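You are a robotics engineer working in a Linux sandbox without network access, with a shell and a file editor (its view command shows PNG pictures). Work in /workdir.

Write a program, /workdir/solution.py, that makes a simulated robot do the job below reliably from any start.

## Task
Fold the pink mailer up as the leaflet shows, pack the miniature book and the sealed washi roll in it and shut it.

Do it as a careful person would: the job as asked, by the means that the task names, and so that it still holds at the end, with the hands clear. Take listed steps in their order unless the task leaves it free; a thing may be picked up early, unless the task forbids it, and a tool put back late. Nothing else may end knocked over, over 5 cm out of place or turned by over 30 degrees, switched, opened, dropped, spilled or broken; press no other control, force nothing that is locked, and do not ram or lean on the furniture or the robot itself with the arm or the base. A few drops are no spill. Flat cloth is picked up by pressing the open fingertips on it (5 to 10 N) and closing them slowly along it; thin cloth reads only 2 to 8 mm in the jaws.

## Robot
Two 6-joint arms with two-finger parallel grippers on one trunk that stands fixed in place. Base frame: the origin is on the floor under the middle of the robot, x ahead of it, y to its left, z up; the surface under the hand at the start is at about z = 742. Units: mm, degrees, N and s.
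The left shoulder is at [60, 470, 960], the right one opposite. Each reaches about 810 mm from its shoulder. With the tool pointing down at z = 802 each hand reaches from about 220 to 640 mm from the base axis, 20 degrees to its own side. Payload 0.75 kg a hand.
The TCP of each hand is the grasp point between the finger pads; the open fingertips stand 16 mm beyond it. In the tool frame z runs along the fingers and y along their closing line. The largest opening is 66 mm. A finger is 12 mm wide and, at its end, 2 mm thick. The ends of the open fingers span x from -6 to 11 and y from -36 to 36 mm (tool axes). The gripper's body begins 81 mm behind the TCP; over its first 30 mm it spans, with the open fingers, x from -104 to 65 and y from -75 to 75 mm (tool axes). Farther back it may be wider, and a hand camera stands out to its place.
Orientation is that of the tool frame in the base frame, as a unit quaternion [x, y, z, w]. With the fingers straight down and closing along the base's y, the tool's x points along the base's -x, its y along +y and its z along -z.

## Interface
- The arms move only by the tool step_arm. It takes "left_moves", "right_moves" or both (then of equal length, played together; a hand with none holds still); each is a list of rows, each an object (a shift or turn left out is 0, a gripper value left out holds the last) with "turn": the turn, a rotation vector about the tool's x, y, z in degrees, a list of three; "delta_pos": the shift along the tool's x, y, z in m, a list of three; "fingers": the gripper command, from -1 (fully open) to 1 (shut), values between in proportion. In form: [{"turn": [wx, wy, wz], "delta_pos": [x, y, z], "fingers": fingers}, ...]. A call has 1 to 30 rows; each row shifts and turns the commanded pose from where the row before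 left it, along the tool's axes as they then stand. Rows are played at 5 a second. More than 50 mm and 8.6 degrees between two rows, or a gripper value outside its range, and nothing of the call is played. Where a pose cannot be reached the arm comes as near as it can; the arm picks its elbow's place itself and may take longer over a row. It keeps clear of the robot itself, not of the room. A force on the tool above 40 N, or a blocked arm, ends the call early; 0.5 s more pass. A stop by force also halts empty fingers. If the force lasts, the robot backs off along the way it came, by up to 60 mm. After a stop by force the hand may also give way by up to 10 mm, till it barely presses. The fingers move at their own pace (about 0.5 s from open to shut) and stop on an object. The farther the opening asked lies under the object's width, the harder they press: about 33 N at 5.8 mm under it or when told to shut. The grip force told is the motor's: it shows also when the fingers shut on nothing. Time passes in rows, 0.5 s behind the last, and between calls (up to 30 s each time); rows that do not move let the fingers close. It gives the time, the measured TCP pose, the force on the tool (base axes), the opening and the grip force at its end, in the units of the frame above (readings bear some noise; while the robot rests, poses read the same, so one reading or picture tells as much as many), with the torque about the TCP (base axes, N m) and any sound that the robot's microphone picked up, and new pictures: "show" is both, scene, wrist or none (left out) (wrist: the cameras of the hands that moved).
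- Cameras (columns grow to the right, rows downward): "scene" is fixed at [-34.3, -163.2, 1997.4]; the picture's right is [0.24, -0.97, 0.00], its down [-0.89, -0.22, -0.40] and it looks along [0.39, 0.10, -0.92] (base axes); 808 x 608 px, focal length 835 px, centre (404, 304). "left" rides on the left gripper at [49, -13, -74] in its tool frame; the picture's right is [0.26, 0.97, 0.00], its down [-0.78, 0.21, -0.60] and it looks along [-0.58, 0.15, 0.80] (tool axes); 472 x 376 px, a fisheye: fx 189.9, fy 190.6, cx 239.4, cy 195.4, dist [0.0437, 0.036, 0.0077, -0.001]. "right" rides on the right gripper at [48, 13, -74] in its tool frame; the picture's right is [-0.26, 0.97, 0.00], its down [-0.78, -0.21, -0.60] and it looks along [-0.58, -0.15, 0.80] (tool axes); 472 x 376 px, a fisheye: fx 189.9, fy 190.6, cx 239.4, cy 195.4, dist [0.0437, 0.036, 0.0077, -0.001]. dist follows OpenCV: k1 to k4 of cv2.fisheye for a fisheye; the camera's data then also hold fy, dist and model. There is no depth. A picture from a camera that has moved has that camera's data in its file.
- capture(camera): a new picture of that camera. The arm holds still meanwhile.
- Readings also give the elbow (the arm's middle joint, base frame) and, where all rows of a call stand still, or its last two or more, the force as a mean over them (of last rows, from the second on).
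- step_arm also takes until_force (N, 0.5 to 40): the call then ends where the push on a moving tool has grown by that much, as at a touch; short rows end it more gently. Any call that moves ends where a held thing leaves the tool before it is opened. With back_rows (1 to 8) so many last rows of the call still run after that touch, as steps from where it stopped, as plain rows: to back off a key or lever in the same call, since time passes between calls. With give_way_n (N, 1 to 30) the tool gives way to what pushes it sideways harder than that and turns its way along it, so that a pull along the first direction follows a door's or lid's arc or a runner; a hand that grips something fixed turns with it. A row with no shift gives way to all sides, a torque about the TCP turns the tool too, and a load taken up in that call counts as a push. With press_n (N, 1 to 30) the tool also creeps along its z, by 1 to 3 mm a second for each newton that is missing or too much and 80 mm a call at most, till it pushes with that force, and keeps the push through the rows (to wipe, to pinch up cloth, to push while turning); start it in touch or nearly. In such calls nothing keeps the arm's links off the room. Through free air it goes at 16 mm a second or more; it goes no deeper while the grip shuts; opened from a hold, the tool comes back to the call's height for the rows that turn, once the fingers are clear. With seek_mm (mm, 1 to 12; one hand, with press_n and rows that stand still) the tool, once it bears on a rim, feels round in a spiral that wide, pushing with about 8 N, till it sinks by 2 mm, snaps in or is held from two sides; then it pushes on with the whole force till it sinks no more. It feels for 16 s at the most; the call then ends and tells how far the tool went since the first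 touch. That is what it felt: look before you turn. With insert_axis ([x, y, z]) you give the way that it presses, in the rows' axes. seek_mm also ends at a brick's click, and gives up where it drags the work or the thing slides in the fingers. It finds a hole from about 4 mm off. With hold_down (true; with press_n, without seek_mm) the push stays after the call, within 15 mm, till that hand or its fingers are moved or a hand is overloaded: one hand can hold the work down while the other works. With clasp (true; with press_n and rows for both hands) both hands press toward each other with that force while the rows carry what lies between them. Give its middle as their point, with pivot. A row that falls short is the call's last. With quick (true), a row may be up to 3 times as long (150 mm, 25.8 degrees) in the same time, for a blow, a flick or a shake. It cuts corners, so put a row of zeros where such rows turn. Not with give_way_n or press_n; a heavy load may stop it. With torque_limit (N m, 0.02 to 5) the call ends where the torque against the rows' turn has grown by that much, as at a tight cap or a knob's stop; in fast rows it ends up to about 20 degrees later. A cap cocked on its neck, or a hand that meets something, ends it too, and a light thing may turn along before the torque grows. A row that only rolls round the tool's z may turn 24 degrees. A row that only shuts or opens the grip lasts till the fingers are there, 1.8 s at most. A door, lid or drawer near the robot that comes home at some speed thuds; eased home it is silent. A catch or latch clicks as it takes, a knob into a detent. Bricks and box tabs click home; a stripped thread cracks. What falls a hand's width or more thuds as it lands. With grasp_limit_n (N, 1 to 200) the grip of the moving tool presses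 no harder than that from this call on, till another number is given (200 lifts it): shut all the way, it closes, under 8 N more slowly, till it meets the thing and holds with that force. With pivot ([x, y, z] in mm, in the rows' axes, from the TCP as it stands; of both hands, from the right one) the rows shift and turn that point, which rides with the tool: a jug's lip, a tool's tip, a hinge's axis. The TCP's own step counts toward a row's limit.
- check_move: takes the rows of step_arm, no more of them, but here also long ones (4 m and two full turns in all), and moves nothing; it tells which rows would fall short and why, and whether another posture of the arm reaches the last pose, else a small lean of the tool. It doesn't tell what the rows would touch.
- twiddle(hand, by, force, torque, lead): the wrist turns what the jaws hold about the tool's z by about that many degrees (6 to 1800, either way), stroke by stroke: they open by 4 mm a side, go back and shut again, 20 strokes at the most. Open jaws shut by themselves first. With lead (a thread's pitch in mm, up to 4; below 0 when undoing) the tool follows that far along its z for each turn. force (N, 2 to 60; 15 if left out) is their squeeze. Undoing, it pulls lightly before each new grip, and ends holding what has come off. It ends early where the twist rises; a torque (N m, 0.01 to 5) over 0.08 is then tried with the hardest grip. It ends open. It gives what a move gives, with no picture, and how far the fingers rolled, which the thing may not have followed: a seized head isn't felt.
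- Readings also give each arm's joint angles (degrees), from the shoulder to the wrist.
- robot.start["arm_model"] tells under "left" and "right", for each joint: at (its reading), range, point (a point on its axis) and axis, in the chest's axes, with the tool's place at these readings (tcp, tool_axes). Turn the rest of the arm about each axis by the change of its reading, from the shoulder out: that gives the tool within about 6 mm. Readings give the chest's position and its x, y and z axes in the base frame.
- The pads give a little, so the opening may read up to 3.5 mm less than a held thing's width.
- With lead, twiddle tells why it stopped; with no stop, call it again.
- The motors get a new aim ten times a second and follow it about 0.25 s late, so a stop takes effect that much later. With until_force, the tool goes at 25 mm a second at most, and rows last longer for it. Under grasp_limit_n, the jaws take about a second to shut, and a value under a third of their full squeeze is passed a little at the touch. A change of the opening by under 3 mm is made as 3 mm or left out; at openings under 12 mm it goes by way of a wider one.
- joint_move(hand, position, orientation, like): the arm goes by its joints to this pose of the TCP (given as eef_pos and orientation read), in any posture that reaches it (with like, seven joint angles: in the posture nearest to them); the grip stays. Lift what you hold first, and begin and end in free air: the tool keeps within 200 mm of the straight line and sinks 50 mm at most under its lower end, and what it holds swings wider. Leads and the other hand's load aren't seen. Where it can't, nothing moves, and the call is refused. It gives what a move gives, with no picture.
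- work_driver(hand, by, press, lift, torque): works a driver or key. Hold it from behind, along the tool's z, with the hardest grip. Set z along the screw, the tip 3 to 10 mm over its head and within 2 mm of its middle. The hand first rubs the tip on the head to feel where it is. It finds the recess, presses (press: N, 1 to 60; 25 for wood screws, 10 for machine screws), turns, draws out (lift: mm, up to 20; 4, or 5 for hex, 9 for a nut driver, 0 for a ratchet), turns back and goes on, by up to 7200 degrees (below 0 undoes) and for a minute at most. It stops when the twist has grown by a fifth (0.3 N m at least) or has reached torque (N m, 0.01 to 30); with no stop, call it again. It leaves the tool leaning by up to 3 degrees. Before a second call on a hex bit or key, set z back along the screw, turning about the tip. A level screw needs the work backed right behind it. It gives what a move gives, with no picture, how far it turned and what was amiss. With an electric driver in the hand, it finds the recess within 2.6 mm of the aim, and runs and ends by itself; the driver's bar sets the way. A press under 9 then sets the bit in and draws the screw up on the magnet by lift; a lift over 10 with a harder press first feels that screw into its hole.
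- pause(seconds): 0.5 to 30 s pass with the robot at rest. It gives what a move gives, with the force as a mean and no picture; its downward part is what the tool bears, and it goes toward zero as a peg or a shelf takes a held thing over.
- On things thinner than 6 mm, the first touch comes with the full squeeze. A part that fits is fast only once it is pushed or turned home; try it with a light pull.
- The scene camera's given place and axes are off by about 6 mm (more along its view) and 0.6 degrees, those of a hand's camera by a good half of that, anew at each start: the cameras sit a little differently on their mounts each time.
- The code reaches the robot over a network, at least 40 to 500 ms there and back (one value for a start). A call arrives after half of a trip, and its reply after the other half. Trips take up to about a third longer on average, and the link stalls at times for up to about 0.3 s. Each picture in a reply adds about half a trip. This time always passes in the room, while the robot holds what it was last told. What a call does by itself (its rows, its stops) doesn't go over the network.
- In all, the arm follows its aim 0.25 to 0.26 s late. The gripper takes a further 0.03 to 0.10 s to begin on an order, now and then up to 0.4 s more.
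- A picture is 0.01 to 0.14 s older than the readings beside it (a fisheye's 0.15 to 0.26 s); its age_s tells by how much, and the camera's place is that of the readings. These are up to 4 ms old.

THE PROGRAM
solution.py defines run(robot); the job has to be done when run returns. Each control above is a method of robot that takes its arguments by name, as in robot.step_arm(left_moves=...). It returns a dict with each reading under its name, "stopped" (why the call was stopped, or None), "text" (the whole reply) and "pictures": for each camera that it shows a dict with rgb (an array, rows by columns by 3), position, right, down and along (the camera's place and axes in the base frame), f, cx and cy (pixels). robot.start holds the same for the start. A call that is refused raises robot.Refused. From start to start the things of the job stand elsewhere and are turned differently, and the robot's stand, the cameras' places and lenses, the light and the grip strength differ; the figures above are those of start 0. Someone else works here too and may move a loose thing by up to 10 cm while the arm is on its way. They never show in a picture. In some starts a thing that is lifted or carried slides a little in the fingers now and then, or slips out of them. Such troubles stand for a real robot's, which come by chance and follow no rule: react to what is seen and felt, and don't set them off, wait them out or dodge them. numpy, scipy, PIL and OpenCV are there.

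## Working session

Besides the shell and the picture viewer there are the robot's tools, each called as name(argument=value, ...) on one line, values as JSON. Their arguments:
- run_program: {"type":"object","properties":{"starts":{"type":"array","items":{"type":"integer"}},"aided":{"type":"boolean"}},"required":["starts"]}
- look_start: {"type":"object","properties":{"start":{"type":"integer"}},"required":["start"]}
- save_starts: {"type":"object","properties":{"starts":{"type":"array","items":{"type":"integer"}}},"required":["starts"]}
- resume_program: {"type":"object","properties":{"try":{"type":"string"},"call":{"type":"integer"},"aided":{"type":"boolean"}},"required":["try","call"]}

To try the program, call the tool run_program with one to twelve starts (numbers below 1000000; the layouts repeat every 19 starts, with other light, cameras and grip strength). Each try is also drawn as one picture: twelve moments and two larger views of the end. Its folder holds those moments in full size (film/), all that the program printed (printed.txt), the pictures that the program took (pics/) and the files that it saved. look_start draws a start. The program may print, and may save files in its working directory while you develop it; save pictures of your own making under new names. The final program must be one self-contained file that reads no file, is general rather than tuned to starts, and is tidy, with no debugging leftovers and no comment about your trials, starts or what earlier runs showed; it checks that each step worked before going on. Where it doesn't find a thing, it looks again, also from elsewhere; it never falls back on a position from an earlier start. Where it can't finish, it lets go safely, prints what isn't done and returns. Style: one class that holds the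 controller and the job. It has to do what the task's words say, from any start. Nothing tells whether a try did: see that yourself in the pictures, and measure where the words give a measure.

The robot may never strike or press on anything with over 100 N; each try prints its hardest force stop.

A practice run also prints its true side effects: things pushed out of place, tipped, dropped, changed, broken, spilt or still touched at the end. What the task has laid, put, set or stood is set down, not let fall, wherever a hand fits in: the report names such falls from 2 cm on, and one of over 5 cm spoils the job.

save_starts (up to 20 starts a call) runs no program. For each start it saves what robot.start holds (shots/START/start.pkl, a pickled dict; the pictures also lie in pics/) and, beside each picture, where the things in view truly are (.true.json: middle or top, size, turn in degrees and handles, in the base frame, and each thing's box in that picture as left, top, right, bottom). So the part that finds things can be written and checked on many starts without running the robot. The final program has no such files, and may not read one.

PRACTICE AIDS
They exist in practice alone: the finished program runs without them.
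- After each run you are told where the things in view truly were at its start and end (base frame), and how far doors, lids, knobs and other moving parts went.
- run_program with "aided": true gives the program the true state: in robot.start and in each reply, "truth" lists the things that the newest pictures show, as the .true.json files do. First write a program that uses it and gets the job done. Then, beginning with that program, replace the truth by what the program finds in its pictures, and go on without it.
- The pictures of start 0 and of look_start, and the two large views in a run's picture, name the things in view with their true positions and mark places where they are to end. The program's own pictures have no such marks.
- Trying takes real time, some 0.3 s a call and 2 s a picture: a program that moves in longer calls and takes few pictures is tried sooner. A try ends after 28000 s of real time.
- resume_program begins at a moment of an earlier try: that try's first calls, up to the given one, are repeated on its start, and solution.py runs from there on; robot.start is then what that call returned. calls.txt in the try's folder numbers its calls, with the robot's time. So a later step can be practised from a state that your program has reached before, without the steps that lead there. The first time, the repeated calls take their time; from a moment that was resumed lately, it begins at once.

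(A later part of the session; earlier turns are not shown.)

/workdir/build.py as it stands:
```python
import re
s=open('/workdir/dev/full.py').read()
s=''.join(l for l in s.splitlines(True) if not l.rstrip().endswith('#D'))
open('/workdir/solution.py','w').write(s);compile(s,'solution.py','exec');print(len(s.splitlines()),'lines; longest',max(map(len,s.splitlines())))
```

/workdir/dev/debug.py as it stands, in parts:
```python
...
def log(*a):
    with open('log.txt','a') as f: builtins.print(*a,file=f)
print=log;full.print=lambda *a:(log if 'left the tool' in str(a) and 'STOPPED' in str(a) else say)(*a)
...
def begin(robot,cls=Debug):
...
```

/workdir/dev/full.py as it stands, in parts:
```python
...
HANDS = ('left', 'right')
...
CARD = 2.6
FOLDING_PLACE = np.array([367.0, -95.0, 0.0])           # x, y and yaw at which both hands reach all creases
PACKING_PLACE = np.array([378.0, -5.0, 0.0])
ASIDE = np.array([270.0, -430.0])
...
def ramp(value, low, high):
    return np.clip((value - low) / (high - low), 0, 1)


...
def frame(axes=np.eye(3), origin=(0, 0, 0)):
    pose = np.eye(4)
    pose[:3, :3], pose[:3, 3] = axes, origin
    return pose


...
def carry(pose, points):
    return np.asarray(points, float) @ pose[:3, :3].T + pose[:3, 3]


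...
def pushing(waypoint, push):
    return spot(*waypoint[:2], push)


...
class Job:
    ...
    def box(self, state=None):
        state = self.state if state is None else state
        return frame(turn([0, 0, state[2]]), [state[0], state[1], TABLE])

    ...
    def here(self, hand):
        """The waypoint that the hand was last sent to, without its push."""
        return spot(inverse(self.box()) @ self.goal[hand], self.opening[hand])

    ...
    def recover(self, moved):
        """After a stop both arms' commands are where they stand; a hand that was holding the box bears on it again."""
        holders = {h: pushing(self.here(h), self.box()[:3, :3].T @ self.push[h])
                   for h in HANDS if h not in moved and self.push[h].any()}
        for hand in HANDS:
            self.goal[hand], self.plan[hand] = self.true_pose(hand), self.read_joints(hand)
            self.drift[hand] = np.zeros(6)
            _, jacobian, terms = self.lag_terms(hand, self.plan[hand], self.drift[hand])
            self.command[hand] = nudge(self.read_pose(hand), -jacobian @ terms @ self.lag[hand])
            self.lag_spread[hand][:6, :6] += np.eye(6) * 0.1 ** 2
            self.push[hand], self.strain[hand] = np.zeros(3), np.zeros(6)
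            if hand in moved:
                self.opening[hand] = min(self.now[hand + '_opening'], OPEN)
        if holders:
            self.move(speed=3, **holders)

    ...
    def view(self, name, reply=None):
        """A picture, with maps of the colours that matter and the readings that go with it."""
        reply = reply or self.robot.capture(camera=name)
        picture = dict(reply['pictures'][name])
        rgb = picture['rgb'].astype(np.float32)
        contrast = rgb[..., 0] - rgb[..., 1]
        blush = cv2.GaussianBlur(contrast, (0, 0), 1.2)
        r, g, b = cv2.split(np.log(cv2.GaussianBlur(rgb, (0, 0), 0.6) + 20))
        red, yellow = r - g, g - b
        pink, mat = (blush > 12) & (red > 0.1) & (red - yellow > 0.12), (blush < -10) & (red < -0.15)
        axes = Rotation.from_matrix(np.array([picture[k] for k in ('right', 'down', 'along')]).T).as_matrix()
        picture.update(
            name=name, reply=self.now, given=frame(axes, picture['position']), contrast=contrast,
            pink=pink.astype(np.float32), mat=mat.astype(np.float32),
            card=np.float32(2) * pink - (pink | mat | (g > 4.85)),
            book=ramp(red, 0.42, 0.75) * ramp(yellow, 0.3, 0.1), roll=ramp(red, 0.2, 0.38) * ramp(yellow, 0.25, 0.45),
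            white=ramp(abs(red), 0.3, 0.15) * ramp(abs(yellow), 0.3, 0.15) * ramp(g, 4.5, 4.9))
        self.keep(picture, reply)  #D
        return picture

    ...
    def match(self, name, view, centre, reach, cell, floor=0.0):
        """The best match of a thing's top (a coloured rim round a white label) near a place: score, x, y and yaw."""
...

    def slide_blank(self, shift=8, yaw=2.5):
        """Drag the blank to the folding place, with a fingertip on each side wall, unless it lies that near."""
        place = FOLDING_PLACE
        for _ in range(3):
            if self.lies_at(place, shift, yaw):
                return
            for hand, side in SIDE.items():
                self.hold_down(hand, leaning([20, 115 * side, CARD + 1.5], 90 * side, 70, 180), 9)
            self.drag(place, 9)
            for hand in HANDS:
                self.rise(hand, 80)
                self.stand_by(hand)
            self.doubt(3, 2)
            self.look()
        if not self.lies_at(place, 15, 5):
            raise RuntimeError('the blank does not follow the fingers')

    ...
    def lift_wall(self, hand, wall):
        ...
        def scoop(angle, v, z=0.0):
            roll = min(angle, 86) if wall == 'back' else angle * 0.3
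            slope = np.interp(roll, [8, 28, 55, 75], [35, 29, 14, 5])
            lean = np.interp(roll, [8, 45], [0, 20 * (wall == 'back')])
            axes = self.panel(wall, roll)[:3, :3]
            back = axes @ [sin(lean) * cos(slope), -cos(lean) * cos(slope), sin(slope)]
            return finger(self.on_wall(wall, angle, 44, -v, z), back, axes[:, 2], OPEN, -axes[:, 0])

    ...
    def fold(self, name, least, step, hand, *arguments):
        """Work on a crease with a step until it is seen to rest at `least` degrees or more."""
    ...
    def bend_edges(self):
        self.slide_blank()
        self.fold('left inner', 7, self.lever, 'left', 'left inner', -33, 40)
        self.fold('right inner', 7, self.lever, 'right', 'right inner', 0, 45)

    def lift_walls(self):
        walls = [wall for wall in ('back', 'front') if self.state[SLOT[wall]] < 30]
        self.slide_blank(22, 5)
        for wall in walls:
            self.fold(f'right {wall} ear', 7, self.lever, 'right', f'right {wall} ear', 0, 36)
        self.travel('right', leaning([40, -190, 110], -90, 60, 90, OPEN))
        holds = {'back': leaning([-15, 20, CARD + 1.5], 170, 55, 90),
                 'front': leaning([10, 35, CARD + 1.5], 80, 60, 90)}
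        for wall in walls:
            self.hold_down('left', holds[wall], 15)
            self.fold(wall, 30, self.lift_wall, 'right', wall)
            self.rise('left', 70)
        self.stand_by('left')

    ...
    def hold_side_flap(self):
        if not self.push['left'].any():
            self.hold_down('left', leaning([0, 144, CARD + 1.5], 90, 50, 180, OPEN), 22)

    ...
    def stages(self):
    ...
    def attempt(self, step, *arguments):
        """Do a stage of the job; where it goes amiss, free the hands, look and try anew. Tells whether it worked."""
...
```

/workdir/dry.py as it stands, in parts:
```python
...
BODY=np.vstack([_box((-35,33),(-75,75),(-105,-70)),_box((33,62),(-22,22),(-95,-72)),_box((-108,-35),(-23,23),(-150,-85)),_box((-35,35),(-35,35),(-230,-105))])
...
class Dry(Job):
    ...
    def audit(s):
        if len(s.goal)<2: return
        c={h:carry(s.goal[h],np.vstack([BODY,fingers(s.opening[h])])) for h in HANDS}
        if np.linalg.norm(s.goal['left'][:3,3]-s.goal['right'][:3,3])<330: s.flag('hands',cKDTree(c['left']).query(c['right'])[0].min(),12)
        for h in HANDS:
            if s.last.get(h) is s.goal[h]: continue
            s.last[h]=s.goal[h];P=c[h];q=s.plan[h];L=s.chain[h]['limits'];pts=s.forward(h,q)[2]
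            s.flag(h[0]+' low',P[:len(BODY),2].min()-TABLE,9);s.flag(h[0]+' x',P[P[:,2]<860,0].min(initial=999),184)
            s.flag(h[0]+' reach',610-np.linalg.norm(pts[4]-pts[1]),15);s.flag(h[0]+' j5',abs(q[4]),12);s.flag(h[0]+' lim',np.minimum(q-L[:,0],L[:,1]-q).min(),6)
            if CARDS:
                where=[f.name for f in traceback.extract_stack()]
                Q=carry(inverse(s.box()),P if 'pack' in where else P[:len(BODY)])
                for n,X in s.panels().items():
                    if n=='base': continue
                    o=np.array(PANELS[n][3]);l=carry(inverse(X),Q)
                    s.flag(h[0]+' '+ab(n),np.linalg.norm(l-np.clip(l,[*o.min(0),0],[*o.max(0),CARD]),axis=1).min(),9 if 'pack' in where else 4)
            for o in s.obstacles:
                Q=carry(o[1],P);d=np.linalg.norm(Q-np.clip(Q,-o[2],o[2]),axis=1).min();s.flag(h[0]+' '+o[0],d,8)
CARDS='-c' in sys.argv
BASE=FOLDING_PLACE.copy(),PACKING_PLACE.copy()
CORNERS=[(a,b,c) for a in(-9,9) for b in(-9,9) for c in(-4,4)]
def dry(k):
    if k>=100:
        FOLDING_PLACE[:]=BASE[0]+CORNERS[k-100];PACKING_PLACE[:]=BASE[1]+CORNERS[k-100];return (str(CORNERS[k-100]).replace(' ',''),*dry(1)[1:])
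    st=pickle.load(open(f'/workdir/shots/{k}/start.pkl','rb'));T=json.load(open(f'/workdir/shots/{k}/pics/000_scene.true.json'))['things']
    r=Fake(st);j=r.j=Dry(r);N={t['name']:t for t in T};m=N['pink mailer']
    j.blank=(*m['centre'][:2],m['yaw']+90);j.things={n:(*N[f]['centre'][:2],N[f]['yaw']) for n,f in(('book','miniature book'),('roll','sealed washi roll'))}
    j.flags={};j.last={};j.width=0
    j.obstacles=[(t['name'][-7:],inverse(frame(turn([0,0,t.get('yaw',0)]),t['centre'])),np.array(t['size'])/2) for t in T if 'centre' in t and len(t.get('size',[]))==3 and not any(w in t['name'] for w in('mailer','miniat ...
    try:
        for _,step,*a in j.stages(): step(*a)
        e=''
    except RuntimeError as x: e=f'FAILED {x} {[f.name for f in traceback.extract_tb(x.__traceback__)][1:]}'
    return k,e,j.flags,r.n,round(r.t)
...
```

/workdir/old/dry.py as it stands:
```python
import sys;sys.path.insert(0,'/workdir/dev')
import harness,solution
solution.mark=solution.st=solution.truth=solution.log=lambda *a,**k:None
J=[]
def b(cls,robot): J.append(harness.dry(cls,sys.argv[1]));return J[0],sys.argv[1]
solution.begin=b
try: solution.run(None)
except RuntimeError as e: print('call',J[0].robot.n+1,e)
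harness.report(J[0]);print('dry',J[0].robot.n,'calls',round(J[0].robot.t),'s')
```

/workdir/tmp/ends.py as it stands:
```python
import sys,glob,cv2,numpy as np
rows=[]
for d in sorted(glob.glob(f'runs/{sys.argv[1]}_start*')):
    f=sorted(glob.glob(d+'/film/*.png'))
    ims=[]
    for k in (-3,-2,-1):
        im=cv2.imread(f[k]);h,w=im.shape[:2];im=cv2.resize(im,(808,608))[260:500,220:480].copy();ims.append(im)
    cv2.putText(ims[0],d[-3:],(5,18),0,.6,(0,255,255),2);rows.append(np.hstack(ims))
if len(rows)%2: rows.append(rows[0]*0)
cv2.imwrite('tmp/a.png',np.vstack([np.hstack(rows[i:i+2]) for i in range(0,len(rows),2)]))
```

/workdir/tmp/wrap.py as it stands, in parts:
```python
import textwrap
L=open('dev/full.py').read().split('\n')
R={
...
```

View /workdir/tmp/a.png

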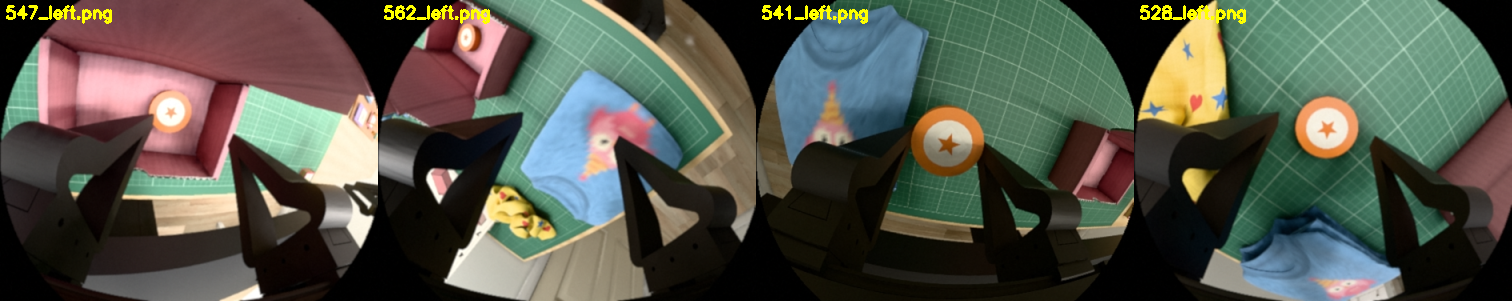

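```bash
cd /workdir && python3 - <<'E'
import cv2,numpy as np
im=cv2.imread('runs/074_start106/pics/547_left.png')[...,::-1].astype(float)
for p in ((118,213),(140,235),(162,213),(125,195),(140,205),(100,150),(140,120),(200,100)):
    c=im[p[0]-1:p[0]+2,p[1]-1:p[1]+2].mean((0,1));l=np.log(c+20);print(p,c.round(),round(l[0]-l[1],2),round(l[1]-l[2],2))
ims=[]
for n in (147,172,177,182,194,205,218,245):
    a=cv2.imread(f'runs/074_start107/pics/{n}_scene.png')[200:600,150:650].copy();cv2.putText(a,str(n),(5,18),0,.6,(0,255,255),2);ims.append(cv2.resize(a,None,fx=.8,fy=.8))
cv2.imwrite('tmp/a.png',np.vstack([np.hstack(ims[:4]),np.hstack(ims[4:])]))
E
sed -n 120,206p runs/074_start107/calls.txt | awk '{printf "%s:%s:%s ",$1,$2,substr($4,1,1)}'
```

```text
(118, 213) [255. 198. 159.] 0.23 0.19
(140, 235) [254. 177. 127.] 0.33 0.3
(162, 213) [255. 173. 119.] 0.35 0.33
(125, 195) [255. 195. 156.] 0.24 0.2
(140, 205) [255. 254. 248.] 0.0 0.02
(100, 150) [255. 192. 200.] 0.26 -0.04
(140, 120) [165. 102. 108.] 0.41 -0.05
(200, 100) [53. 48. 44.] 0.08 0.05
120:222.3:s 121:222.4:c 122:223.8:s 123:225.2:s 124:226.8:s 125:228.2:s 126:228.3:c 127:228.4:c 128:230.8:s 129:231.7:s 130:233.1:s 131:234.7:s 132:236.1:s 133:237.3:s 134:238.8:s 135:240.2:s 136:241.6:s 137:242.8:s 138:244.4:s 139:246.2:s 140:247.9:s 141:249.7:s 142:251.5:s 143:253.1:s 144:254.7:s 145:256.3:s 146:257.4:s 147:261.2:s 148:264.0:s 149:264.1:c 150:264.2:c 151:266.4:s 152:267.6:s 153:272.4:s 154:272.5:c 155:273.9:s 156:275.3:s 157:276.9:s 158:278.2:s 159:278.3:c 160:278.4:c 161:281.5:s 162:282.5:s 163:283.9:s 164:285.1:s 165:286.6:s 166:287.8:s 167:289.6:s 168:291.3:s 169:294.1:s 170:294.2:c 171:294.3:c 172:294.4:c 173:298.0:s 174:299.0:s 175:300.4:s 176:301.4:s 177:302.5:s 178:304.3:s 179:306.1:s 180:308.9:s 181:309.0:c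 182:309.1:c 183:309.2:c 184:311.5:s 185:313.3:s 186:315.1:s 187:316.8:s 188:317.9:s 189:319.7:s 190:321.5:s 191:328.2:s 192:331.2:s 193:331.2:c 194:331.4:c 195:331.5:c 196:333.5:s 197:340.2:s 198:342.8:s 199:342.9:c 200:344.4:s 201:345.8:s 202:347.4:s 203:348.8:s 204:348.8:c 205:349.0:c 206:351.2:s 
```

View /workdir/tmp/a.png

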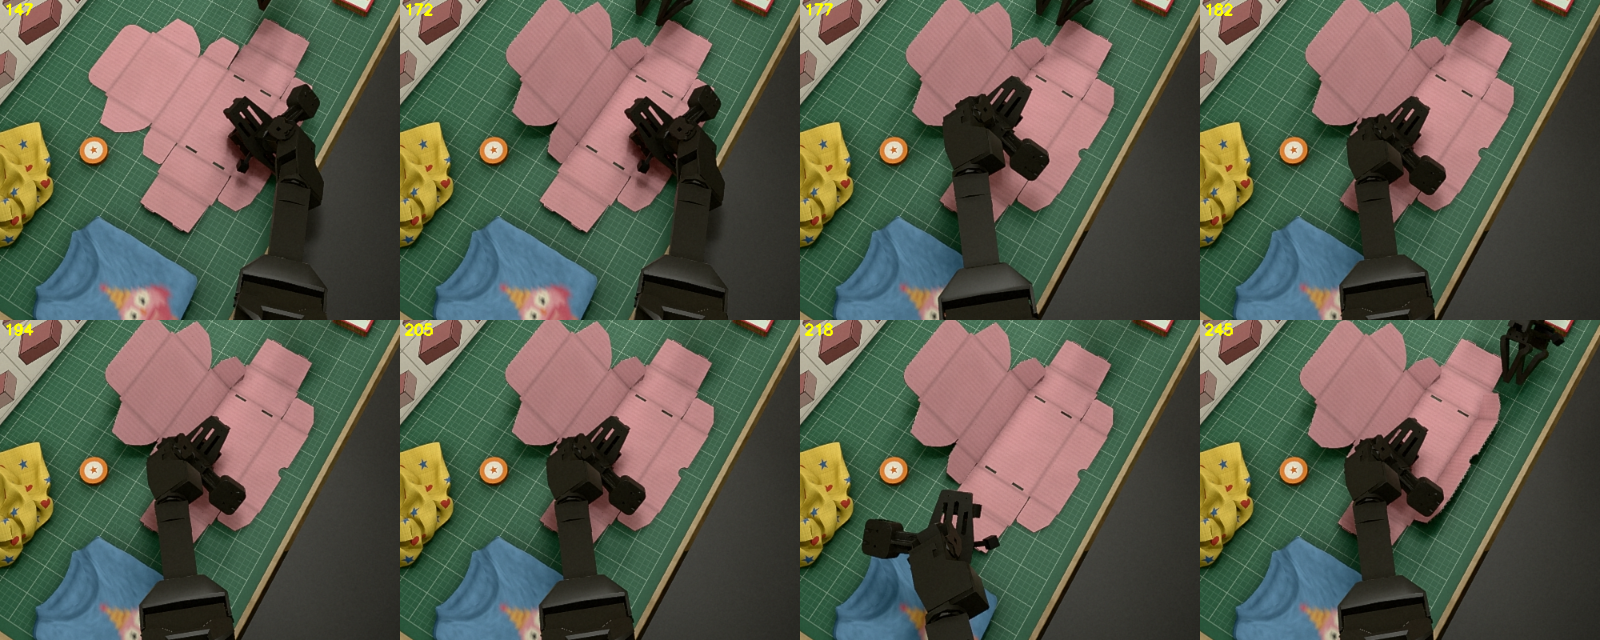

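```bash
cd /workdir && cat > solution.py <<'E'
import sys; sys.path.insert(0,'/workdir/dev')
from debug import *
def run(robot):
    j,_=begin(robot);j.LEVEL=0;j.dump=1;j.TRUTH=False
    old=j.robot.r.step_arm
    def step_arm(**a):
        o=old(**a)
        if j.robot.n>125: log('   ',j.robot.n,[f.name for f in traceback.extract_stack()][-5:-2],*[f"{h[0]} {o[h+'_eef_pos']} F{np.round(o[h+'_ft_force'])}" for h in HANDS],o['stopped'] or '')
        return o
    class R:
        start=robot.start;Refused=robot.Refused
        def __getattr__(s,k): return step_arm if k=='step_arm' else getattr(robot,k)
    j.robot.r=R()
    for _,*step in j.stages()[:4]: j.attempt(*step)
E
```

```text
(no output)
```

run_program(starts=[107], aided=true)

```text
start 107: the program ran to its end; ended at 322 s after 187 calls; force stops 0; side effects: none; picture: runs/075_start107/film.png
truly, at the start (base frame, mm): pink mailer middle [324.0, -107.0, 743.0], turned -77.0 degrees; miniature book middle [442.0, -346.0, 751.0], turned 25.0 degrees; pink mailer inside top [328.0, -106.0, 745.0], turned -77.0 degrees; sealed washi roll middle [535.0, 88.0, 750.0], turned -61.0 degrees; pink mailer right inner wall middle [364.0, -285.0, 743.0], turned to 0.0 degrees (shut 90.0, open 0.0); pink mailer right wall top middle [357.0, -254.0, 743.0], turned to 0.0 degrees (shut 90.0, open 0.0); pink mailer right outer wall middle [350.0, -222.0, 743.0], turned to -0.0 degrees (shut 90.0, open 0.0); pink mailer right front ear middle [268.0, -231.0, 743.0], turned to -0.0 degrees (shut 90.0, open 0.0); pink mailer right back ear middle [428.0, -194.0, 743.0], turned to 0.0 degrees (shut 90.0, open 0.0); pink mailer front wall middle [243.0, -125.0, 743.0], turned to 0.0 degrees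 (shut 90.0, open 0.0); pink mailer right lid wing middle [508.0, -166.0, 743.0], turned to 0.0 degrees (shut 90.0, open 0.0); pink mailer back wall middle [405.0, -88.0, 743.0], turned to -0.0 degrees (shut 90.0, open 0.0); pink mailer lid middle [485.0, -70.0, 743.0], turned to -0.0 degrees (shut 90.0, open 0.0); pink mailer left front ear middle [220.0, -19.0, 743.0], turned to -0.0 degrees (shut 90.0, open 0.0); blue t-shirt middle [667.0, -386.0, 774.0], its own corners (two of the hem, then the upper outer ends) [[588.0, -390.0, 743.0], [660.0, -382.0, 743.0], [716.0, -484.0, 743.0], [612.0, -309.0, 743.0]], the middle of its top edge [751.0, -408.0, 747.0], 20% lying open; pink mailer left outer wall middle [298.0, 9.0, 743.0], turned to -0.0 degrees (shut 90.0, open 0.0)
truly, at the end (base frame, mm): pink mailer middle [365.0, -81.0, 743.0], turned -89.0 degrees; miniature book middle [276.0, -430.0, 751.0], turned 91.0 degrees; pink mailer inside top [369.0, -81.0, 745.0], turned -89.0 degrees; sealed washi roll middle [535.0, 88.0, 750.0], turned -61.0 degrees; pink mailer right front ear middle [298.0, -189.0, 769.0], turned to 19.0 degrees (shut 90.0, open 0.0); pink mailer right inner wall middle [367.0, -263.0, 752.0], turned to 17.0 degrees (shut 90.0, open 0.0); pink mailer right wall top middle [366.0, -232.0, 744.0], turned to 0.2 degrees (shut 90.0, open 0.0); pink mailer right outer wall middle [366.0, -199.0, 744.0], turned to 0.0 degrees (shut 90.0, open 0.0); pink mailer left inner wall middle [363.0, 101.0, 751.0], turned to 12.3 degrees (shut 90.0, open 0.0); folded blue t-shirt middle [369.0, 270.0, 773.0], turned -89.0 degrees; pink mailer left wall top middle [363.0, 70.0, 744.0], turned to -0.4 degrees (shut 90.0, open 0.0); pink mailer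 front wall middle [291.0, -82.0, 765.0], turned to 47.0 degrees (shut 90.0, open 0.0); pink mailer right back ear middle [436.0, -188.0, 768.0], turned to 18.4 degrees (shut 90.0, open 0.0); folded blue t-shirt middle [379.0, 274.0, 752.0], turned -91.0 degrees; pink mailer left front ear middle [291.0, 27.0, 764.0], turned to 0.6 degrees (shut 90.0, open 0.0); pink mailer left outer wall middle [364.0, 37.0, 744.0], turned to 0.7 degrees (shut 90.0, open 0.0)
truly, parts that move: pink mailer right inner wall turns from 90 (shut) to 0 (open) degrees: 0 at the start, 0 to 44.6 on the way, 17 at the end; pink mailer right wall top turns from 90 (shut) to 0 (open) degrees: 0 at the start, 0 to 4.7 on the way, 0.2 at the end; pink mailer right outer wall turns from 90 (shut) to 0 (open) degrees: -0 at the start, -0.1 to -0 on the way, 0 at the end; pink mailer right front ear turns from 90 (shut) to 0 (open) degrees: -0 at the start, -0 to 43 on the way, 19 at the end; pink mailer right back ear turns from 90 (shut) to 0 (open) degrees: 0 at the start, 0 to 41.9 on the way, 18.4 at the end; pink mailer front wall turns from 90 (shut) to 0 (open) degrees: 0 at the start, 0 to 94.9 on the way, 47 at the end; pink mailer right lid wing turns from 90 (shut) to 0 (open) degrees: 0 at the start, 0 to 0.5 on the way, 0.5 at the end; pink mailer back wall turns from 90 (shut) to 0 (open) degrees: -0 at the start, -0 to 95.8 on the way, 42.6 at the end
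```

```bash
cd /workdir && sed -n '/^ *12[6-9] /,$p' runs/075_start107/log.txt | cut -c1-170 | sed -n '20,95p'; grep -h "hold_down\|fold" runs/075_start107/log.txt | grep "^ (" | cut -c1-100
```

```text
    140 ['lift_wall', 'sweep', 'move'] l [346.4, -50.0, 756.0] F[-0.  1. 21.] r [421.5, -163.0, 783.2] F[  7.  -2. -11.] 
~  (140) 25 f5.0 b2.8 [ 78.4 -69.5  42.4] op65.9 F[  7  -1 -11] 
    141 ['lift_wall', 'sweep', 'move'] l [346.4, -49.9, 756.0] F[-0.  2. 20.] r [408.8, -166.8, 789.8] F[ 6. -3. -9.] 
~  (141) 38 f7.9 b0.3 [ 65.9 -73.5  49.5] op65.9 F[ 7 -2 -9] 
    142 ['lift_wall', 'sweep', 'move'] l [346.4, -49.9, 756.0] F[-1.  2. 21.] r [394.9, -169.9, 793.1] F[ 4. -5. -2.] 
~  (142) 50 f8.0 b-2.0 [ 52.4 -76.8  53.4] op65.9 F[ 4 -5 -2] 
    143 ['lift_wall', 'sweep', 'move'] l [346.4, -49.9, 756.0] F[-0.  2. 20.] r [382.7, -172.2, 793.7] F[ 5. -3. -0.] 
~  (143) 62 f6.4 b-1.7 [ 42.  -79.5  54.5] op65.9 F[ 5 -3  0] 
    144 ['lift_wall', 'sweep', 'move'] l [346.4, -49.9, 756.0] F[-2.  2. 21.] r [371.0, -174.8, 790.2] F[ 6. -3.  0.] 
~  (144) 75 f5.4 b-0.6 [ 31.6 -82.4  51.2] op65.9 F[ 6 -2  0] 
    145 ['lift_wall', 'sweep', 'move'] l [346.3, -49.9, 756.0] F[-0.  3. 20.] r [357.8, -174.1, 786.2] F[ 6. -3. -2.] 
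~  (145) 88 f5.1 b-1.0 [ 21.  -82.6  46.5] op65.9 F[ 6 -3 -2] 
    146 ['lift_wall', 'sweep', 'move'] l [344.9, -50.0, 755.8] F[-2.  2. 22.] r [350.6, -175.0, 785.8] F[ 8. -2. -5.] 
~  (146) 100 f4.7 b1.9 [ 14.4 -83.8  45.9] op65.9 F[ 9 -1 -5] 
    147 ['lift_wall', 'unwind', 'move'] l [344.9, -50.1, 755.8] F[-1.  1. 21.] r [396.9, -171.5, 792.3] F[-0.  0. -4.] 
    148 ['fold', 'lift_wall', 'move'] l [344.9, -50.1, 755.8] F[-1.  2. 21.] r [404.3, -255.1, 807.1] F[ 3.  2. -5.] 
 (150) fold back:45/44 n216,85 e1,-2,-1 back=44 @358,-82 y-2 
    151 ['lift_walls', 'rise', 'move'] l [344.3, -50.5, 759.0] F[ 2. -6. -4.] r [404.0, -255.2, 807.9] F[ 3.  0. -4.] 
    152 ['lift_walls', 'rise', 'move'] l [343.8, -51.3, 827.7] F[ 0.  1. -3.] r [403.9, -255.2, 808.0] F[ 2.  0. -4.] 
    153 ['hover', 'travel', 'move'] l [374.0, -32.3, 831.9] F[ 6. -6. -2.] r [403.7, -255.0, 808.6] F[ 1.  0. -4.] 
    155 ['hold_down', 'land', 'move'] l [373.2, -33.2, 781.4] F[-0.  0.  2.] r [403.7, -255.0, 808.8] F[ 3. -1. -3.] 
    156 ['hold_down', 'land', 'move'] l [372.6, -31.7, 765.9] F[-5.  5.  2.] r [403.7, -255.0, 808.9] F[ 1.  0. -3.] 
    157 ['land', 'feel', 'move'] l [373.7, -32.7, 758.8] F[-0.  2.  9.] r [403.7, -255.0, 809.1] F[ 2. -1. -3.] 
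    158 ['lift_walls', 'hold_down', 'move'] l [373.9, -32.2, 758.6] F[ 0.  2. 20.] r [403.9, -255.3, 809.2] F[ 2.  1. -3.] 
 (160) hold_down  n213,94 e1,-2,-1  @359,-83 y-2 
    161 ['lift_wall', 'travel', 'move'] l [374.0, -32.2, 758.6] F[ 1. -1. 20.] r [245.1, -221.6, 840.7] F[ 2.  0. -4.] 
    162 ['lift_wall', 'land', 'move'] l [374.0, -32.2, 758.6] F[ 2. -1. 20.] r [240.5, -220.3, 793.8] F[-2. -0.  3.] 
    163 ['lift_wall', 'land', 'move'] l [373.9, -32.2, 758.6] F[ 1. -1. 20.] r [238.6, -220.1, 779.5] F[-1. -1.  4.] 
    164 ['land', 'feel', 'move'] l [374.0, -32.0, 758.3] F[ 2. -1. 20.] r [237.5, -220.5, 771.8] F[-5. -8. 17.] 
    165 ['fold', 'lift_wall', 'move'] l [373.8, -32.1, 758.4] F[ 1. -1. 22.] r [239.8, -222.7, 784.3] F[ 1.  1. -6.] 
    166 ['lift_wall', 'glide', 'move'] l [373.8, -32.1, 758.4] F[ 1. -1. 20.] r [240.1, -216.3, 779.1] F[-2. -2.  4.] 
~  (166) glide 35.5 trim 0.5 [ -97.9 -124.9   35. ] op65.9 F[-2 -2  4] 
    167 ['lift_wall', 'glide', 'move'] l [373.8, -32.1, 758.4] F[ 2. -2. 20.] r [241.0, -200.7, 777.1] F[-1. -1.  2.] 
~  (167) glide 33.5 trim 0.8 [ -97.5 -109.2   33.1] op65.9 F[-1 -1  2] 
    168 ['lift_wall', 'glide', 'move'] l [373.8, -32.1, 758.4] F[ 2. -1. 20.] r [240.7, -186.5, 775.7] F[-2. -1.  2.] 
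~  (168) glide 31.7 trim 0.7 [-98.3 -94.9  31.9] op65.9 F[-2 -2  2] 
    169 ['lift_wall', 'glide', 'move'] l [373.8, -32.1, 758.4] F[ 1. -1. 20.] r [241.6, -175.1, 773.6] F[-2. -1.  3.] 
~  (169) glide 30.2 trim 1.1 [-97.8 -83.5  29.8] op65.9 F[-2 -1  3] 
    170 ['lift_wall', 'glide', 'move'] l [373.8, -32.1, 758.4] F[ 1. -1. 20.] r [242.1, -166.3, 772.7] F[-2. -3.  2.] 
~  (170) glide 29.1 trim 1.2 [-97.6 -74.7  29. ] op65.9 F[-1 -3  2] 
    171 ['lift_wall', 'feel', 'move'] l [373.8, -32.0, 758.4] F[ 0. -0. 20.] r [242.7, -157.2, 771.7] F[-2. -5.  2.] 
~  (171) corner 1.4 84.4 [-97.3 -65.5  28. ] op65.9 F[-2 -5  2] 
    172 ['lift_wall', 'sweep', 'move'] l [373.8, -32.0, 758.4] F[ 2. -1. 20.] r [246.4, -157.9, 778.3] F[ -1.  -2. -11.] 
~  (172) 12 f2.0 b2.8 [-95.1 -65.7  35.1] op65.9 F[ -1  -2 -11] 
    173 ['lift_wall', 'sweep', 'move'] l [374.1, -32.1, 758.8] F[-0.  1. 22.] r [253.1, -158.9, 786.3] F[ -2.  -3. -12.] 
~  (173) 25 f5.0 b2.8 [-90.2 -66.1  43.7] op65.9 F[ -2  -3 -12] 
    174 ['lift_wall', 'sweep', 'move'] l [375.5, -31.3, 759.1] F[ 0.  1. 19.] r [264.0, -160.2, 795.2] F[ -4.  -5. -10.] 
~  (174) 38 f7.2 b-1.1 [-80.1 -66.8  53.8] op65.9 F[ -4  -5 -10] 
    175 ['lift_wall', 'sweep', 'move'] l [375.7, -31.3, 759.1] F[-0. -1. 21.] r [274.9, -161.2, 802.5] F[-6. -4. -2.] 
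~  (175) 50 f6.5 b-4.1 [-69.8 -67.4  62. ] op65.9 F[-6 -4 -2] 
    176 ['lift_wall', 'sweep', 'move'] l [376.0, -31.2, 759.0] F[ 1.  0. 18.] r [281.9, -162.1, 804.3] F[-6. -4. -1.] 
~  (176) 62 f4.5 b-0.2 [-63.7 -68.   64.7] op65.9 F[-6 -4 -1] 
    177 ['lift_wall', 'sweep', 'move'] l [377.8, -30.2, 758.4] F[ 2. -1. 18.] r [293.0, -163.3, 806.7] F[-6. -4. -1.] 
~  (177) 75 f4.4 b-0.9 [-52.9 -68.9  68.1] op65.9 F[-6 -5 -1] 
    178 ['lift_wall', 'sweep', 'move'] l [378.0, -30.0, 758.4] F[ 0. -1. 19.] r [303.7, -164.0, 807.5] F[-8. -5.  2.] 
~  (178) 88 f4.0 b-0.6 [-42.5 -69.3  69.9] op65.9 F[-8 -5  2] 
    179 ['lift_wall', 'sweep', 'move'] l [378.0, -30.0, 758.4] F[ 1. -1. 20.] r [314.3, -164.3, 806.6] F[-7. -5.  4.] 
~  (179) 100 f3.8 b0.2 [-31.8 -69.5  70.1] op65.9 F[-7 -5  4] 
    180 ['lift_wall', 'unwind', 'move'] l [378.0, -30.1, 758.4] F[ 1.  1. 20.] r [271.2, -161.3, 802.4] F[ 2.  1. -5.] 
    181 ['fold', 'lift_wall', 'move'] l [378.0, -30.1, 758.4] F[ 0.  0. 21.] r [266.5, -242.4, 819.4] F[ 3.  1. -4.] 
 (183) fold front:47/47 n209,110 e2,-2,-1 front=47 @365,-82 y1 
    184 ['lift_walls', 'rise', 'move'] l [374.8, -31.1, 761.5] F[ 2. -4. -3.] r [266.1, -243.1, 819.6] F[ 2.  1. -4.] 
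    185 ['lift_walls', 'rise', 'move'] l [375.3, -31.3, 831.8] F[ 1. -0. -3.] r [266.0, -243.1, 819.7] F[ 2.  0. -4.] 
    186 ['stand_by', 'travel', 'move'] l [353.8, 109.8, 872.9] F[ 4. -3. -2.] r [265.6, -243.3, 820.1] F[ 1.  1. -3.] 
    187 ['stand_by', 'travel', 'move'] l [346.0, 159.9, 886.5] F[ 4. -4. -1.] r [265.6, -243.4, 820.1] F[ 2.  1. -2.] 
 (41) hold_down  n208,140 e-0,-2,-1  @324,-107 y13 
 (48) hold_down  n172 e-0,-2,-1  @324,-107 y13 
 (79) fold Li:10/12 n216,197,121 e0,-3,-1 Li=12 @358,-91 y-1 
 (92) fold Ri:17/17 n206,200,61 e-0,-2,-1 Ri=17 @359,-87 y-1 
 (105) fold Rbe:15/17 n215,199,98 e1,-2,-1 Rbe=17 @359,-84 y-1 
 (118) fold Rfe:15/17 n188,198,137 e0,-3,-1 Rfe=17 @360,-81 y-1 
 (127) hold_down  n223,165 e0,-2,-1  @360,-82 y-1 
 (150) fold back:45/44 n216,85 e1,-2,-1 back=44 @358,-82 y-2 
 (160) hold_down  n213,94 e1,-2,-1  @359,-83 y-2 
 (183) fold front:47/47 n209,110 e2,-2,-1 front=47 @365,-82 y1 
```

```bash
cd /workdir && cat > solution.py <<'E'
def run(robot):
    s=robot.start
    print({k:v for k,v in s.items() if k not in('pictures','truth','arm_model','text') and 'chest' not in k and 'elbow' not in k})
E
```

```text
(no output)
```

resume_program(try="runs/074_start107", call=164, aided=true)

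```text
start 107: the program ran to its end; ended at 285 s after 0 calls; force stops 0; side effects: mailer is still touched; picture: runs/076_start107/film.png
truly, at the start (base frame, mm): pink mailer middle [324.0, -107.0, 743.0], turned -77.0 degrees; miniature book middle [442.0, -346.0, 751.0], turned 25.0 degrees; pink mailer inside top [328.0, -106.0, 745.0], turned -77.0 degrees; sealed washi roll middle [535.0, 88.0, 750.0], turned -61.0 degrees; pink mailer right inner wall middle [364.0, -285.0, 743.0], turned to 0.0 degrees (shut 90.0, open 0.0); pink mailer right wall top middle [357.0, -254.0, 743.0], turned to 0.0 degrees (shut 90.0, open 0.0); pink mailer right outer wall middle [350.0, -222.0, 743.0], turned to -0.0 degrees (shut 90.0, open 0.0); pink mailer right front ear middle [268.0, -231.0, 743.0], turned to -0.0 degrees (shut 90.0, open 0.0); pink mailer right back ear middle [428.0, -194.0, 743.0], turned to 0.0 degrees (shut 90.0, open 0.0); pink mailer front wall middle [243.0, -125.0, 743.0], turned to 0.0 degrees (shut 90.0, open 0.0); pink mailer right lid wing middle [508.0, -166.0, 743.0], turned to 0.0 degrees (shut 90.0, open 0.0); pink mailer back wall middle [405.0, -88.0, 743.0], turned to -0.0 degrees (shut 90.0, open 0.0); pink mailer lid middle [485.0, -70.0, 743.0], turned to -0.0 degrees (shut 90.0, open 0.0); pink mailer left front ear middle [220.0, -19.0, 743.0], turned to -0.0 degrees (shut 90.0, open 0.0); blue t-shirt middle [667.0, -386.0, 774.0], its own corners (two of the hem, then the upper outer ends) [[588.0, -390.0, 743.0], [660.0, -382.0, 743.0], [716.0, -484.0, 743.0], [612.0, -309.0, 743.0]], the middle of its top edge [751.0, -408.0, 747.0], 20% lying open; pink mailer left outer wall middle [298.0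, 9.0, 743.0], turned to -0.0 degrees (shut 90.0, open 0.0)
truly, at the end (base frame, mm): pink mailer middle [360.0, -85.0, 743.0], turned -93.0 degrees; miniature book middle [276.0, -431.0, 751.0], turned 91.0 degrees; pink mailer inside top [364.0, -86.0, 745.0], turned -93.0 degrees; sealed washi roll middle [535.0, 88.0, 750.0], turned -61.0 degrees; pink mailer right front ear middle [272.0, -189.0, 751.0], turned to 18.4 degrees (shut 90.0, open 0.0); pink mailer left outer wall middle [365.0, 32.0, 744.0], turned to 0.4 degrees (shut 90.0, open 0.0); pink mailer back wall middle [435.0, -89.0, 764.0], turned to 43.2 degrees (shut 90.0, open 0.0); pink mailer left back ear middle [439.0, 20.0, 763.0], turned to 0.2 degrees (shut 90.0, open 0.0); pink mailer right wall top middle [352.0, -236.0, 744.0], turned to 0.5 degrees (shut 90.0, open 0.0); pink mailer left wall top middle [367.0, 65.0, 744.0], turned to -0.8 degrees (shut 90.0, open 0.0); pink mailer right outer wall middle [354.0, -203.0, 744.0], turned to 0.0 degrees (shut 90.0, open 0.0); pink mailer front wall middle [276.0, -81.0, 744.0], turned to 0.0 degrees (shut 90.0, open 0.0); pink mailer right inner wall middle [351.0, -267.0, 753.0], turned to 18.1 degrees (shut 90.0, open 0.0); pink mailer left front ear middle [283.0, 27.0, 744.0], turned to 1.0 degrees (shut 90.0, open 0.0); pink mailer left inner wall middle [368.0, 97.0, 749.0], turned to 11.4 degrees (shut 90.0, open 0.0); pink mailer lid middle [494.0, -92.0, 820.0], turned to 0.3 degrees (shut 90.0, open 0.0)
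truly, parts that move: pink mailer right inner wall turns from 90 (shut) to 0 (open) degrees: 0 at the start, 0 to 45.8 on the way, 18.1 at the end; pink mailer right wall top turns from 90 (shut) to 0 (open) degrees: 0 at the start, 0 to 4.5 on the way, 0.5 at the end; pink mailer right outer wall turns from 90 (shut) to 0 (open) degrees: -0 at the start, -0.1 to -0 on the way, 0 at the end; pink mailer right front ear turns from 90 (shut) to 0 (open) degrees: -0 at the start, -0 to 44.1 on the way, 18.4 at the end; pink mailer right back ear turns from 90 (shut) to 0 (open) degrees: 0 at the start, 0 to 42.4 on the way, 19 at the end; pink mailer front wall turns from 90 (shut) to 0 (open) degrees: 0 at the start, 0 to 0.4 on the way, 0 at the end; pink mailer right lid wing turns from 90 (shut) to 0 (open) degrees: 0 at the start, 0 to 0.5 on the way, 0.5 at the end; pink mailer back wall turns from 90 (shut) to 0 (open) degrees: -0 at the start, -0 to 95.7 on the way, 43.2 at the end
{'stopped': None, 'clock': 285.1, 'left_eef_pos': [376.1, -34.3, 758.5], 'left_orientation': [0.962, -0.082, -0.053, 0.253], 'left_ft_force': [-1.3, 0.9, 17.9], 'left_torque': [-0.22, -0.14, 0.13], 'left_opening': 0.0, 'left_grip_force': 0.0, 'left_joint angles': [49.9, 54.1, 0.0, 67.2, 34.9, 46.7, -161.7], 'right_eef_pos': [237.0, -222.1, 773.5], 'right_orientation': [-0.008, 0.898, 0.441, -0.014], 'right_ft_force': [-2.1, -1.0, 3.0], 'right_torque': [-0.12, -0.03, 0.04], 'right_opening': 65.9, 'right_grip_force': 0.1, 'right_joint angles': [26.1, 28.4, 0.0, 149.8, 112.5, 51.6, -86.7], 'right hand out of reach, approached as far as the arm can': "row 3 (row 3: the arm would meet the robot's body; short by 3.0 mm and 0.0 degrees)", "right joints allow a turn about the tool's z of": [40.0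, 0.0]}
```

```bash
cd /workdir
export OMP_NUM_THREADS=1; python3 - <<'E'
import sys;sys.argv=['x']
exec(open('/workdir/dry.py').read().split("if __name__")[0])
X=frame(Rotation.from_quat([-0.008,0.898,0.441,-0.014]).as_matrix(),[237,-222.1,773.5]);P=carry(X,BODY);k=P[:,0].argmin();print(P[k],BODY[k])
E
sed -i 's/min(initial=999),184)/min(initial=999),190)/' dry.py; python3 dry.py 1 2>&1 | tail -12; echo ---; python3 dry.py -m 2>&1 | tail -30
```

```text
[ 177.3 -267.2  836. ] [ 62.  22. -72.]
lever l x min (184, 1) n 1
seat_wall hands min (10, 1) n 1
calls 457 time 889
---
lever l x min (161, '(-9,-9,4)') n 6
lift_wall.land r x min (185, '(-9,-9,-4)') n 2
land.feel r x min (185, '(-9,-9,-4)') n 2
lift_wall r x min (185, '(-9,-9,-4)') n 2
glide r x min (185, '(-9,-9,-4)') n 2
lift_wall.feel r x min (189, '(-9,-9,-4)') n 2
fold_ear.travel r x min (168, '(-9,-9,-4)') n 4
fold_ear r x min (168, '(-9,-9,-4)') n 4
fold_ear.sweep r x min (179, '(-9,-9,-4)') n 2
raise_wall l reach min (6, '(9,-9,-4)') n 4
seat_wall hands min (10, '(-9,-9,-4)') n 8
hover.travel l x min (187, '(-9,-9,4)') n 2
fold_ear.travel l x min (168, '(-9,-9,4)') n 4
fold_ear l x min (168, '(-9,-9,4)') n 4
fold_ear.sweep l x min (178, '(-9,-9,4)') n 2
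seat_wall r j5 min (12, '(-9,-9,4)') n 1
raise_wall l lim min (3, '(9,-9,-4)') n 2
shut_lid.travel l reach min (7, '(9,-9,-4)') n 1
shut_lid l reach min (10, '(9,-9,-4)') n 1
lever l lim min (5, '(9,-9,4)') n 1
land.feel l lim min (6, '(9,-9,4)') n 1
lift_walls.hold_down l lim min (6, '(9,-9,4)') n 1
lift_walls.rise l lim min (6, '(9,-9,4)') n 1
crease_back_wall.travel r lim min (4, '(9,-9,4)') n 2
crease_back_wall r lim min (3, '(9,9,4)') n 2
crease_back_wall.sweep r lim min (3, '(9,9,4)') n 2
calls 457 time 890
```

```bash
cd /workdir && python3 - <<'E'
s=open('dev/full.py').read()
def rep(a,b):
    global s
    assert s.count(a)==1,(s.count(a),a)
    s=s.replace(a,b)
rep('''        """After a stop both arms' commands are where they stand; a hand that was holding the box bears on it again."""
        holders = {h: pushing(self.here(h), self.box()[:3, :3].T @ self.push[h])
                   for h in HANDS if h not in moved and self.push[h].any()}
        for hand in HANDS:
''','''        """Take up the arms' commands after a call that ended early.

        A row that falls short leaves the moved hands where they stand. A stop does so with both, so a hand that was
        holding the box has to bear on it again.
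        """
        halted = HANDS if self.now['stopped'] else moved
        holders = {h: pushing(self.here(h), self.box()[:3, :3].T @ self.push[h])
                   for h in halted if h not in moved and self.push[h].any()}
        for hand in halted:
''')
rep("[8, 45], [0, 20 * (wall == 'back')])","[8, 45], [0, 20] if wall == 'back' else [8, 0])")
rep('''        axes = Rotation.from_matrix(np.array([picture[k] for k in ('right', 'down', 'along')]).T).as_matrix()
''','''        glare = np.where(rgb[..., 0] > 248, np.float32(1.6), np.float32(1))
        axes = Rotation.from_matrix(np.array([picture[k] for k in ('right', 'down', 'along')]).T).as_matrix()
''')
rep('''            book=ramp(red, 0.42, 0.75) * ramp(yellow, 0.3, 0.1), roll=ramp(red, 0.2, 0.38) * ramp(yellow, 0.25, 0.45),
''','''            book=ramp(red, 0.42, 0.75) * ramp(yellow, 0.3, 0.1),
            roll=ramp(red * glare, 0.2, 0.38) * ramp(yellow * glare, 0.25, 0.45),
''')
open('dev/full.py','w').write(s)
E
export OMP_NUM_THREADS=1; python3 dry.py -m 2>&1 | grep -i "lift\|glide\|land\|FAILED"; python3 dry.py 1 -c | grep -i "lift\|glide\|land\|FAILED"
cat > tmp/rollbench.py <<'E'
import sys,glob,pickle,importlib.util,numpy as np
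def load(p):
    sp=importlib.util.spec_from_file_location(p[-8:-3],p);m=importlib.util.module_from_spec(sp);sp.loader.exec_module(m);return m
M=[load('/workdir/old/full_074.py'),load('/workdir/dev/full.py')]
for f in sorted(glob.glob('/workdir/runs/07[12]_start*/view*.pkl')):
    d=pickle.load(open(f,'rb'))
    w=d['where']
    if not(('inside' in w or 'find' in w) and 'pack' in w) : continue
    out=[]
    for m in M:
        j=m.Job.__new__(m.Job);j.chain=d['chain'];j.state=d['state'];j.now=d['now'];j.keep=lambda *a:None
        v=j.view(d['name'],{'pictures':{d['name']:d['picture']}})
        if d['name']=='right': break
        r=j.match('roll',v,j.state,70,1.,2.6) if 'inside' in w else j.match('roll',v,(430,250),280,2.)
        out.append('%.2f(%.0f,%.0f)'%r[:3])
    if out and out[0]!=out[1]: print(f[14:],'inside' if 'inside' in w else 'find',*out)
E
python3 tmp/rollbench.py | head -40
```

```text
land.feel l lim min (6, '(9,-9,4)') n 1
lift_walls.hold_down l lim min (6, '(9,-9,4)') n 1
lift_walls.rise l lim min (6, '(9,-9,4)') n 1
lift_wall.unwind r Rw min (0, 1) n 1
glide r Ri min (0, 1) n 1
lift_wall.feel r Ri min (4, 1) n 1
071_start10/view484l.pkl find 0.37(554,228) 0.38(554,228)
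071_start10/view485s.pkl find 0.84(556,226) 0.85(556,226)
071_start10/view509l.pkl inside 0.82(376,-35) 0.85(376,-35)
071_start10/view514s.pkl inside 0.82(377,-34) 0.84(377,-34)
071_start10/view519s.pkl find 0.58(376,-30) 0.59(376,-30)
071_start11/view504s.pkl find 0.71(558,114) 0.76(558,114)
071_start11/view528l.pkl inside 0.58(381,-35) 0.76(381,-35)
071_start11/view533s.pkl inside 0.75(381,-36) 0.79(381,-36)
071_start11/view538s.pkl find 0.55(382,-30) 0.59(382,-30)
071_start9/view482l.pkl find 0.62(518,268) 0.64(518,268)
072_start12/view452l.pkl find 0.16(342,262) 0.23(348,276)
072_start12/view477l.pkl inside 0.72(378,-36) 0.73(378,-36)
072_start14/view647s.pkl find 0.40(376,-30) 0.41(376,-30)
072_start16/view505l.pkl inside 0.79(374,-36) 0.82(374,-36)
072_start17/view487s.pkl find 0.84(550,186) 0.85(550,186)
072_start17/view511l.pkl inside 0.88(380,-37) 0.89(380,-37)
072_start18/view509l.pkl inside 0.74(378,-36) 0.82(378,-36)
```

```bash
cd /workdir && python3 - <<'E'
s=open('dev/full.py').read()
def rep(a,b):
    global s
    assert s.count(a)==1,(s.count(a),a)
    s=s.replace(a,b)
rep("[0, 20] if wall == 'back' else [8, 0])","[0, 20] if wall == 'back' else [4, 0])")
rep('''FOLDING_PLACE = np.array([367.0, -95.0, 0.0])           # x, y and yaw at which both hands reach all creases
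''','''LIFTING_PLACE = np.array([371.0, -97.0, 0.0])           # x, y and yaw of the box at which both hands reach their work
FOLDING_PLACE = np.array([367.0, -95.0, 0.0])
''')
rep('''    def slide_blank(self, shift=8, yaw=2.5):
        """Drag the blank to the folding place, with a fingertip on each side wall, unless it lies that near."""
        place = FOLDING_PLACE
''','''    def slide_blank(self, place, shift=8, yaw=2.5):
        """Drag the blank to a place, with a fingertip on each side wall, unless it lies that near."""
''')
rep('''        self.slide_blank()
        self.fold('left inner\'''','''        self.slide_blank(LIFTING_PLACE)
        self.fold('left inner\'''')
rep("self.slide_blank(22, 5)","self.slide_blank(LIFTING_PLACE, 20, 3)")
rep('''        self.slide_blank()
        self.hold_side_flap()''','''        self.slide_blank(FOLDING_PLACE)
        self.hold_side_flap()''')
open('dev/full.py','w').write(s)
d=open('dry.py').read()
d=d.replace("BASE=FOLDING_PLACE.copy(),PACKING_PLACE.copy()","BASE=FOLDING_PLACE.copy(),PACKING_PLACE.copy(),LIFTING_PLACE.copy()").replace("FOLDING_PLACE[:]=BASE[0]+CORNERS[k-100];","FOLDING_PLACE[:]=BASE[0]+CORNERS[k-100];LIFTING_PLACE[:]=BASE[2]+CORNERS[k-100];")
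open('dry.py','w').write(d)
E
export OMP_NUM_THREADS=1; python3 dry.py -m 2>&1 | grep -i "lift\|glide\|land\|FAILED\|lever\|slide\|drag"; echo; python3 dry.py 1 -c | grep -i "lift\|glide\|land\|FAILED"; echo; python3 dry.py; awk 'length>120 && !/#D$/ {print FNR": "$0}' dev/full.py
```

```text
lever l x min (165, '(-9,-9,4)') n 6
lever l lim min (5, '(9,-9,4)') n 1
hold_down.land l lim min (6, '(9,-9,4)') n 1
land.feel l lim min (5, '(9,-9,4)') n 1
lift_walls.hold_down l lim min (5, '(9,-9,4)') n 1
lift_walls.rise l lim min (5, '(9,-9,4)') n 1

lift_wall.unwind r Rw min (0, 1) n 1
glide r Ri min (4, 1) n 1

lever l x min (188, 0) n 19
seat_wall hands min (10, 0) n 19
pick l lim min (5, 2) n 1
fold_ear l t-shirt min (6, 12) n 1
pick l t-shirt min (7, 13) n 1
hold_down.land l x min (187, 18) n 1
land.feel l x min (187, 18) n 1
slide_blank.hold_down l x min (187, 18) n 1
drag l x min (187, 18) n 1
calls 454 time 887
```

```bash
cd /workdir && python3 build.py && cp dev/full.py old/full_077.py
```

```text
1421 lines; longest 120
```

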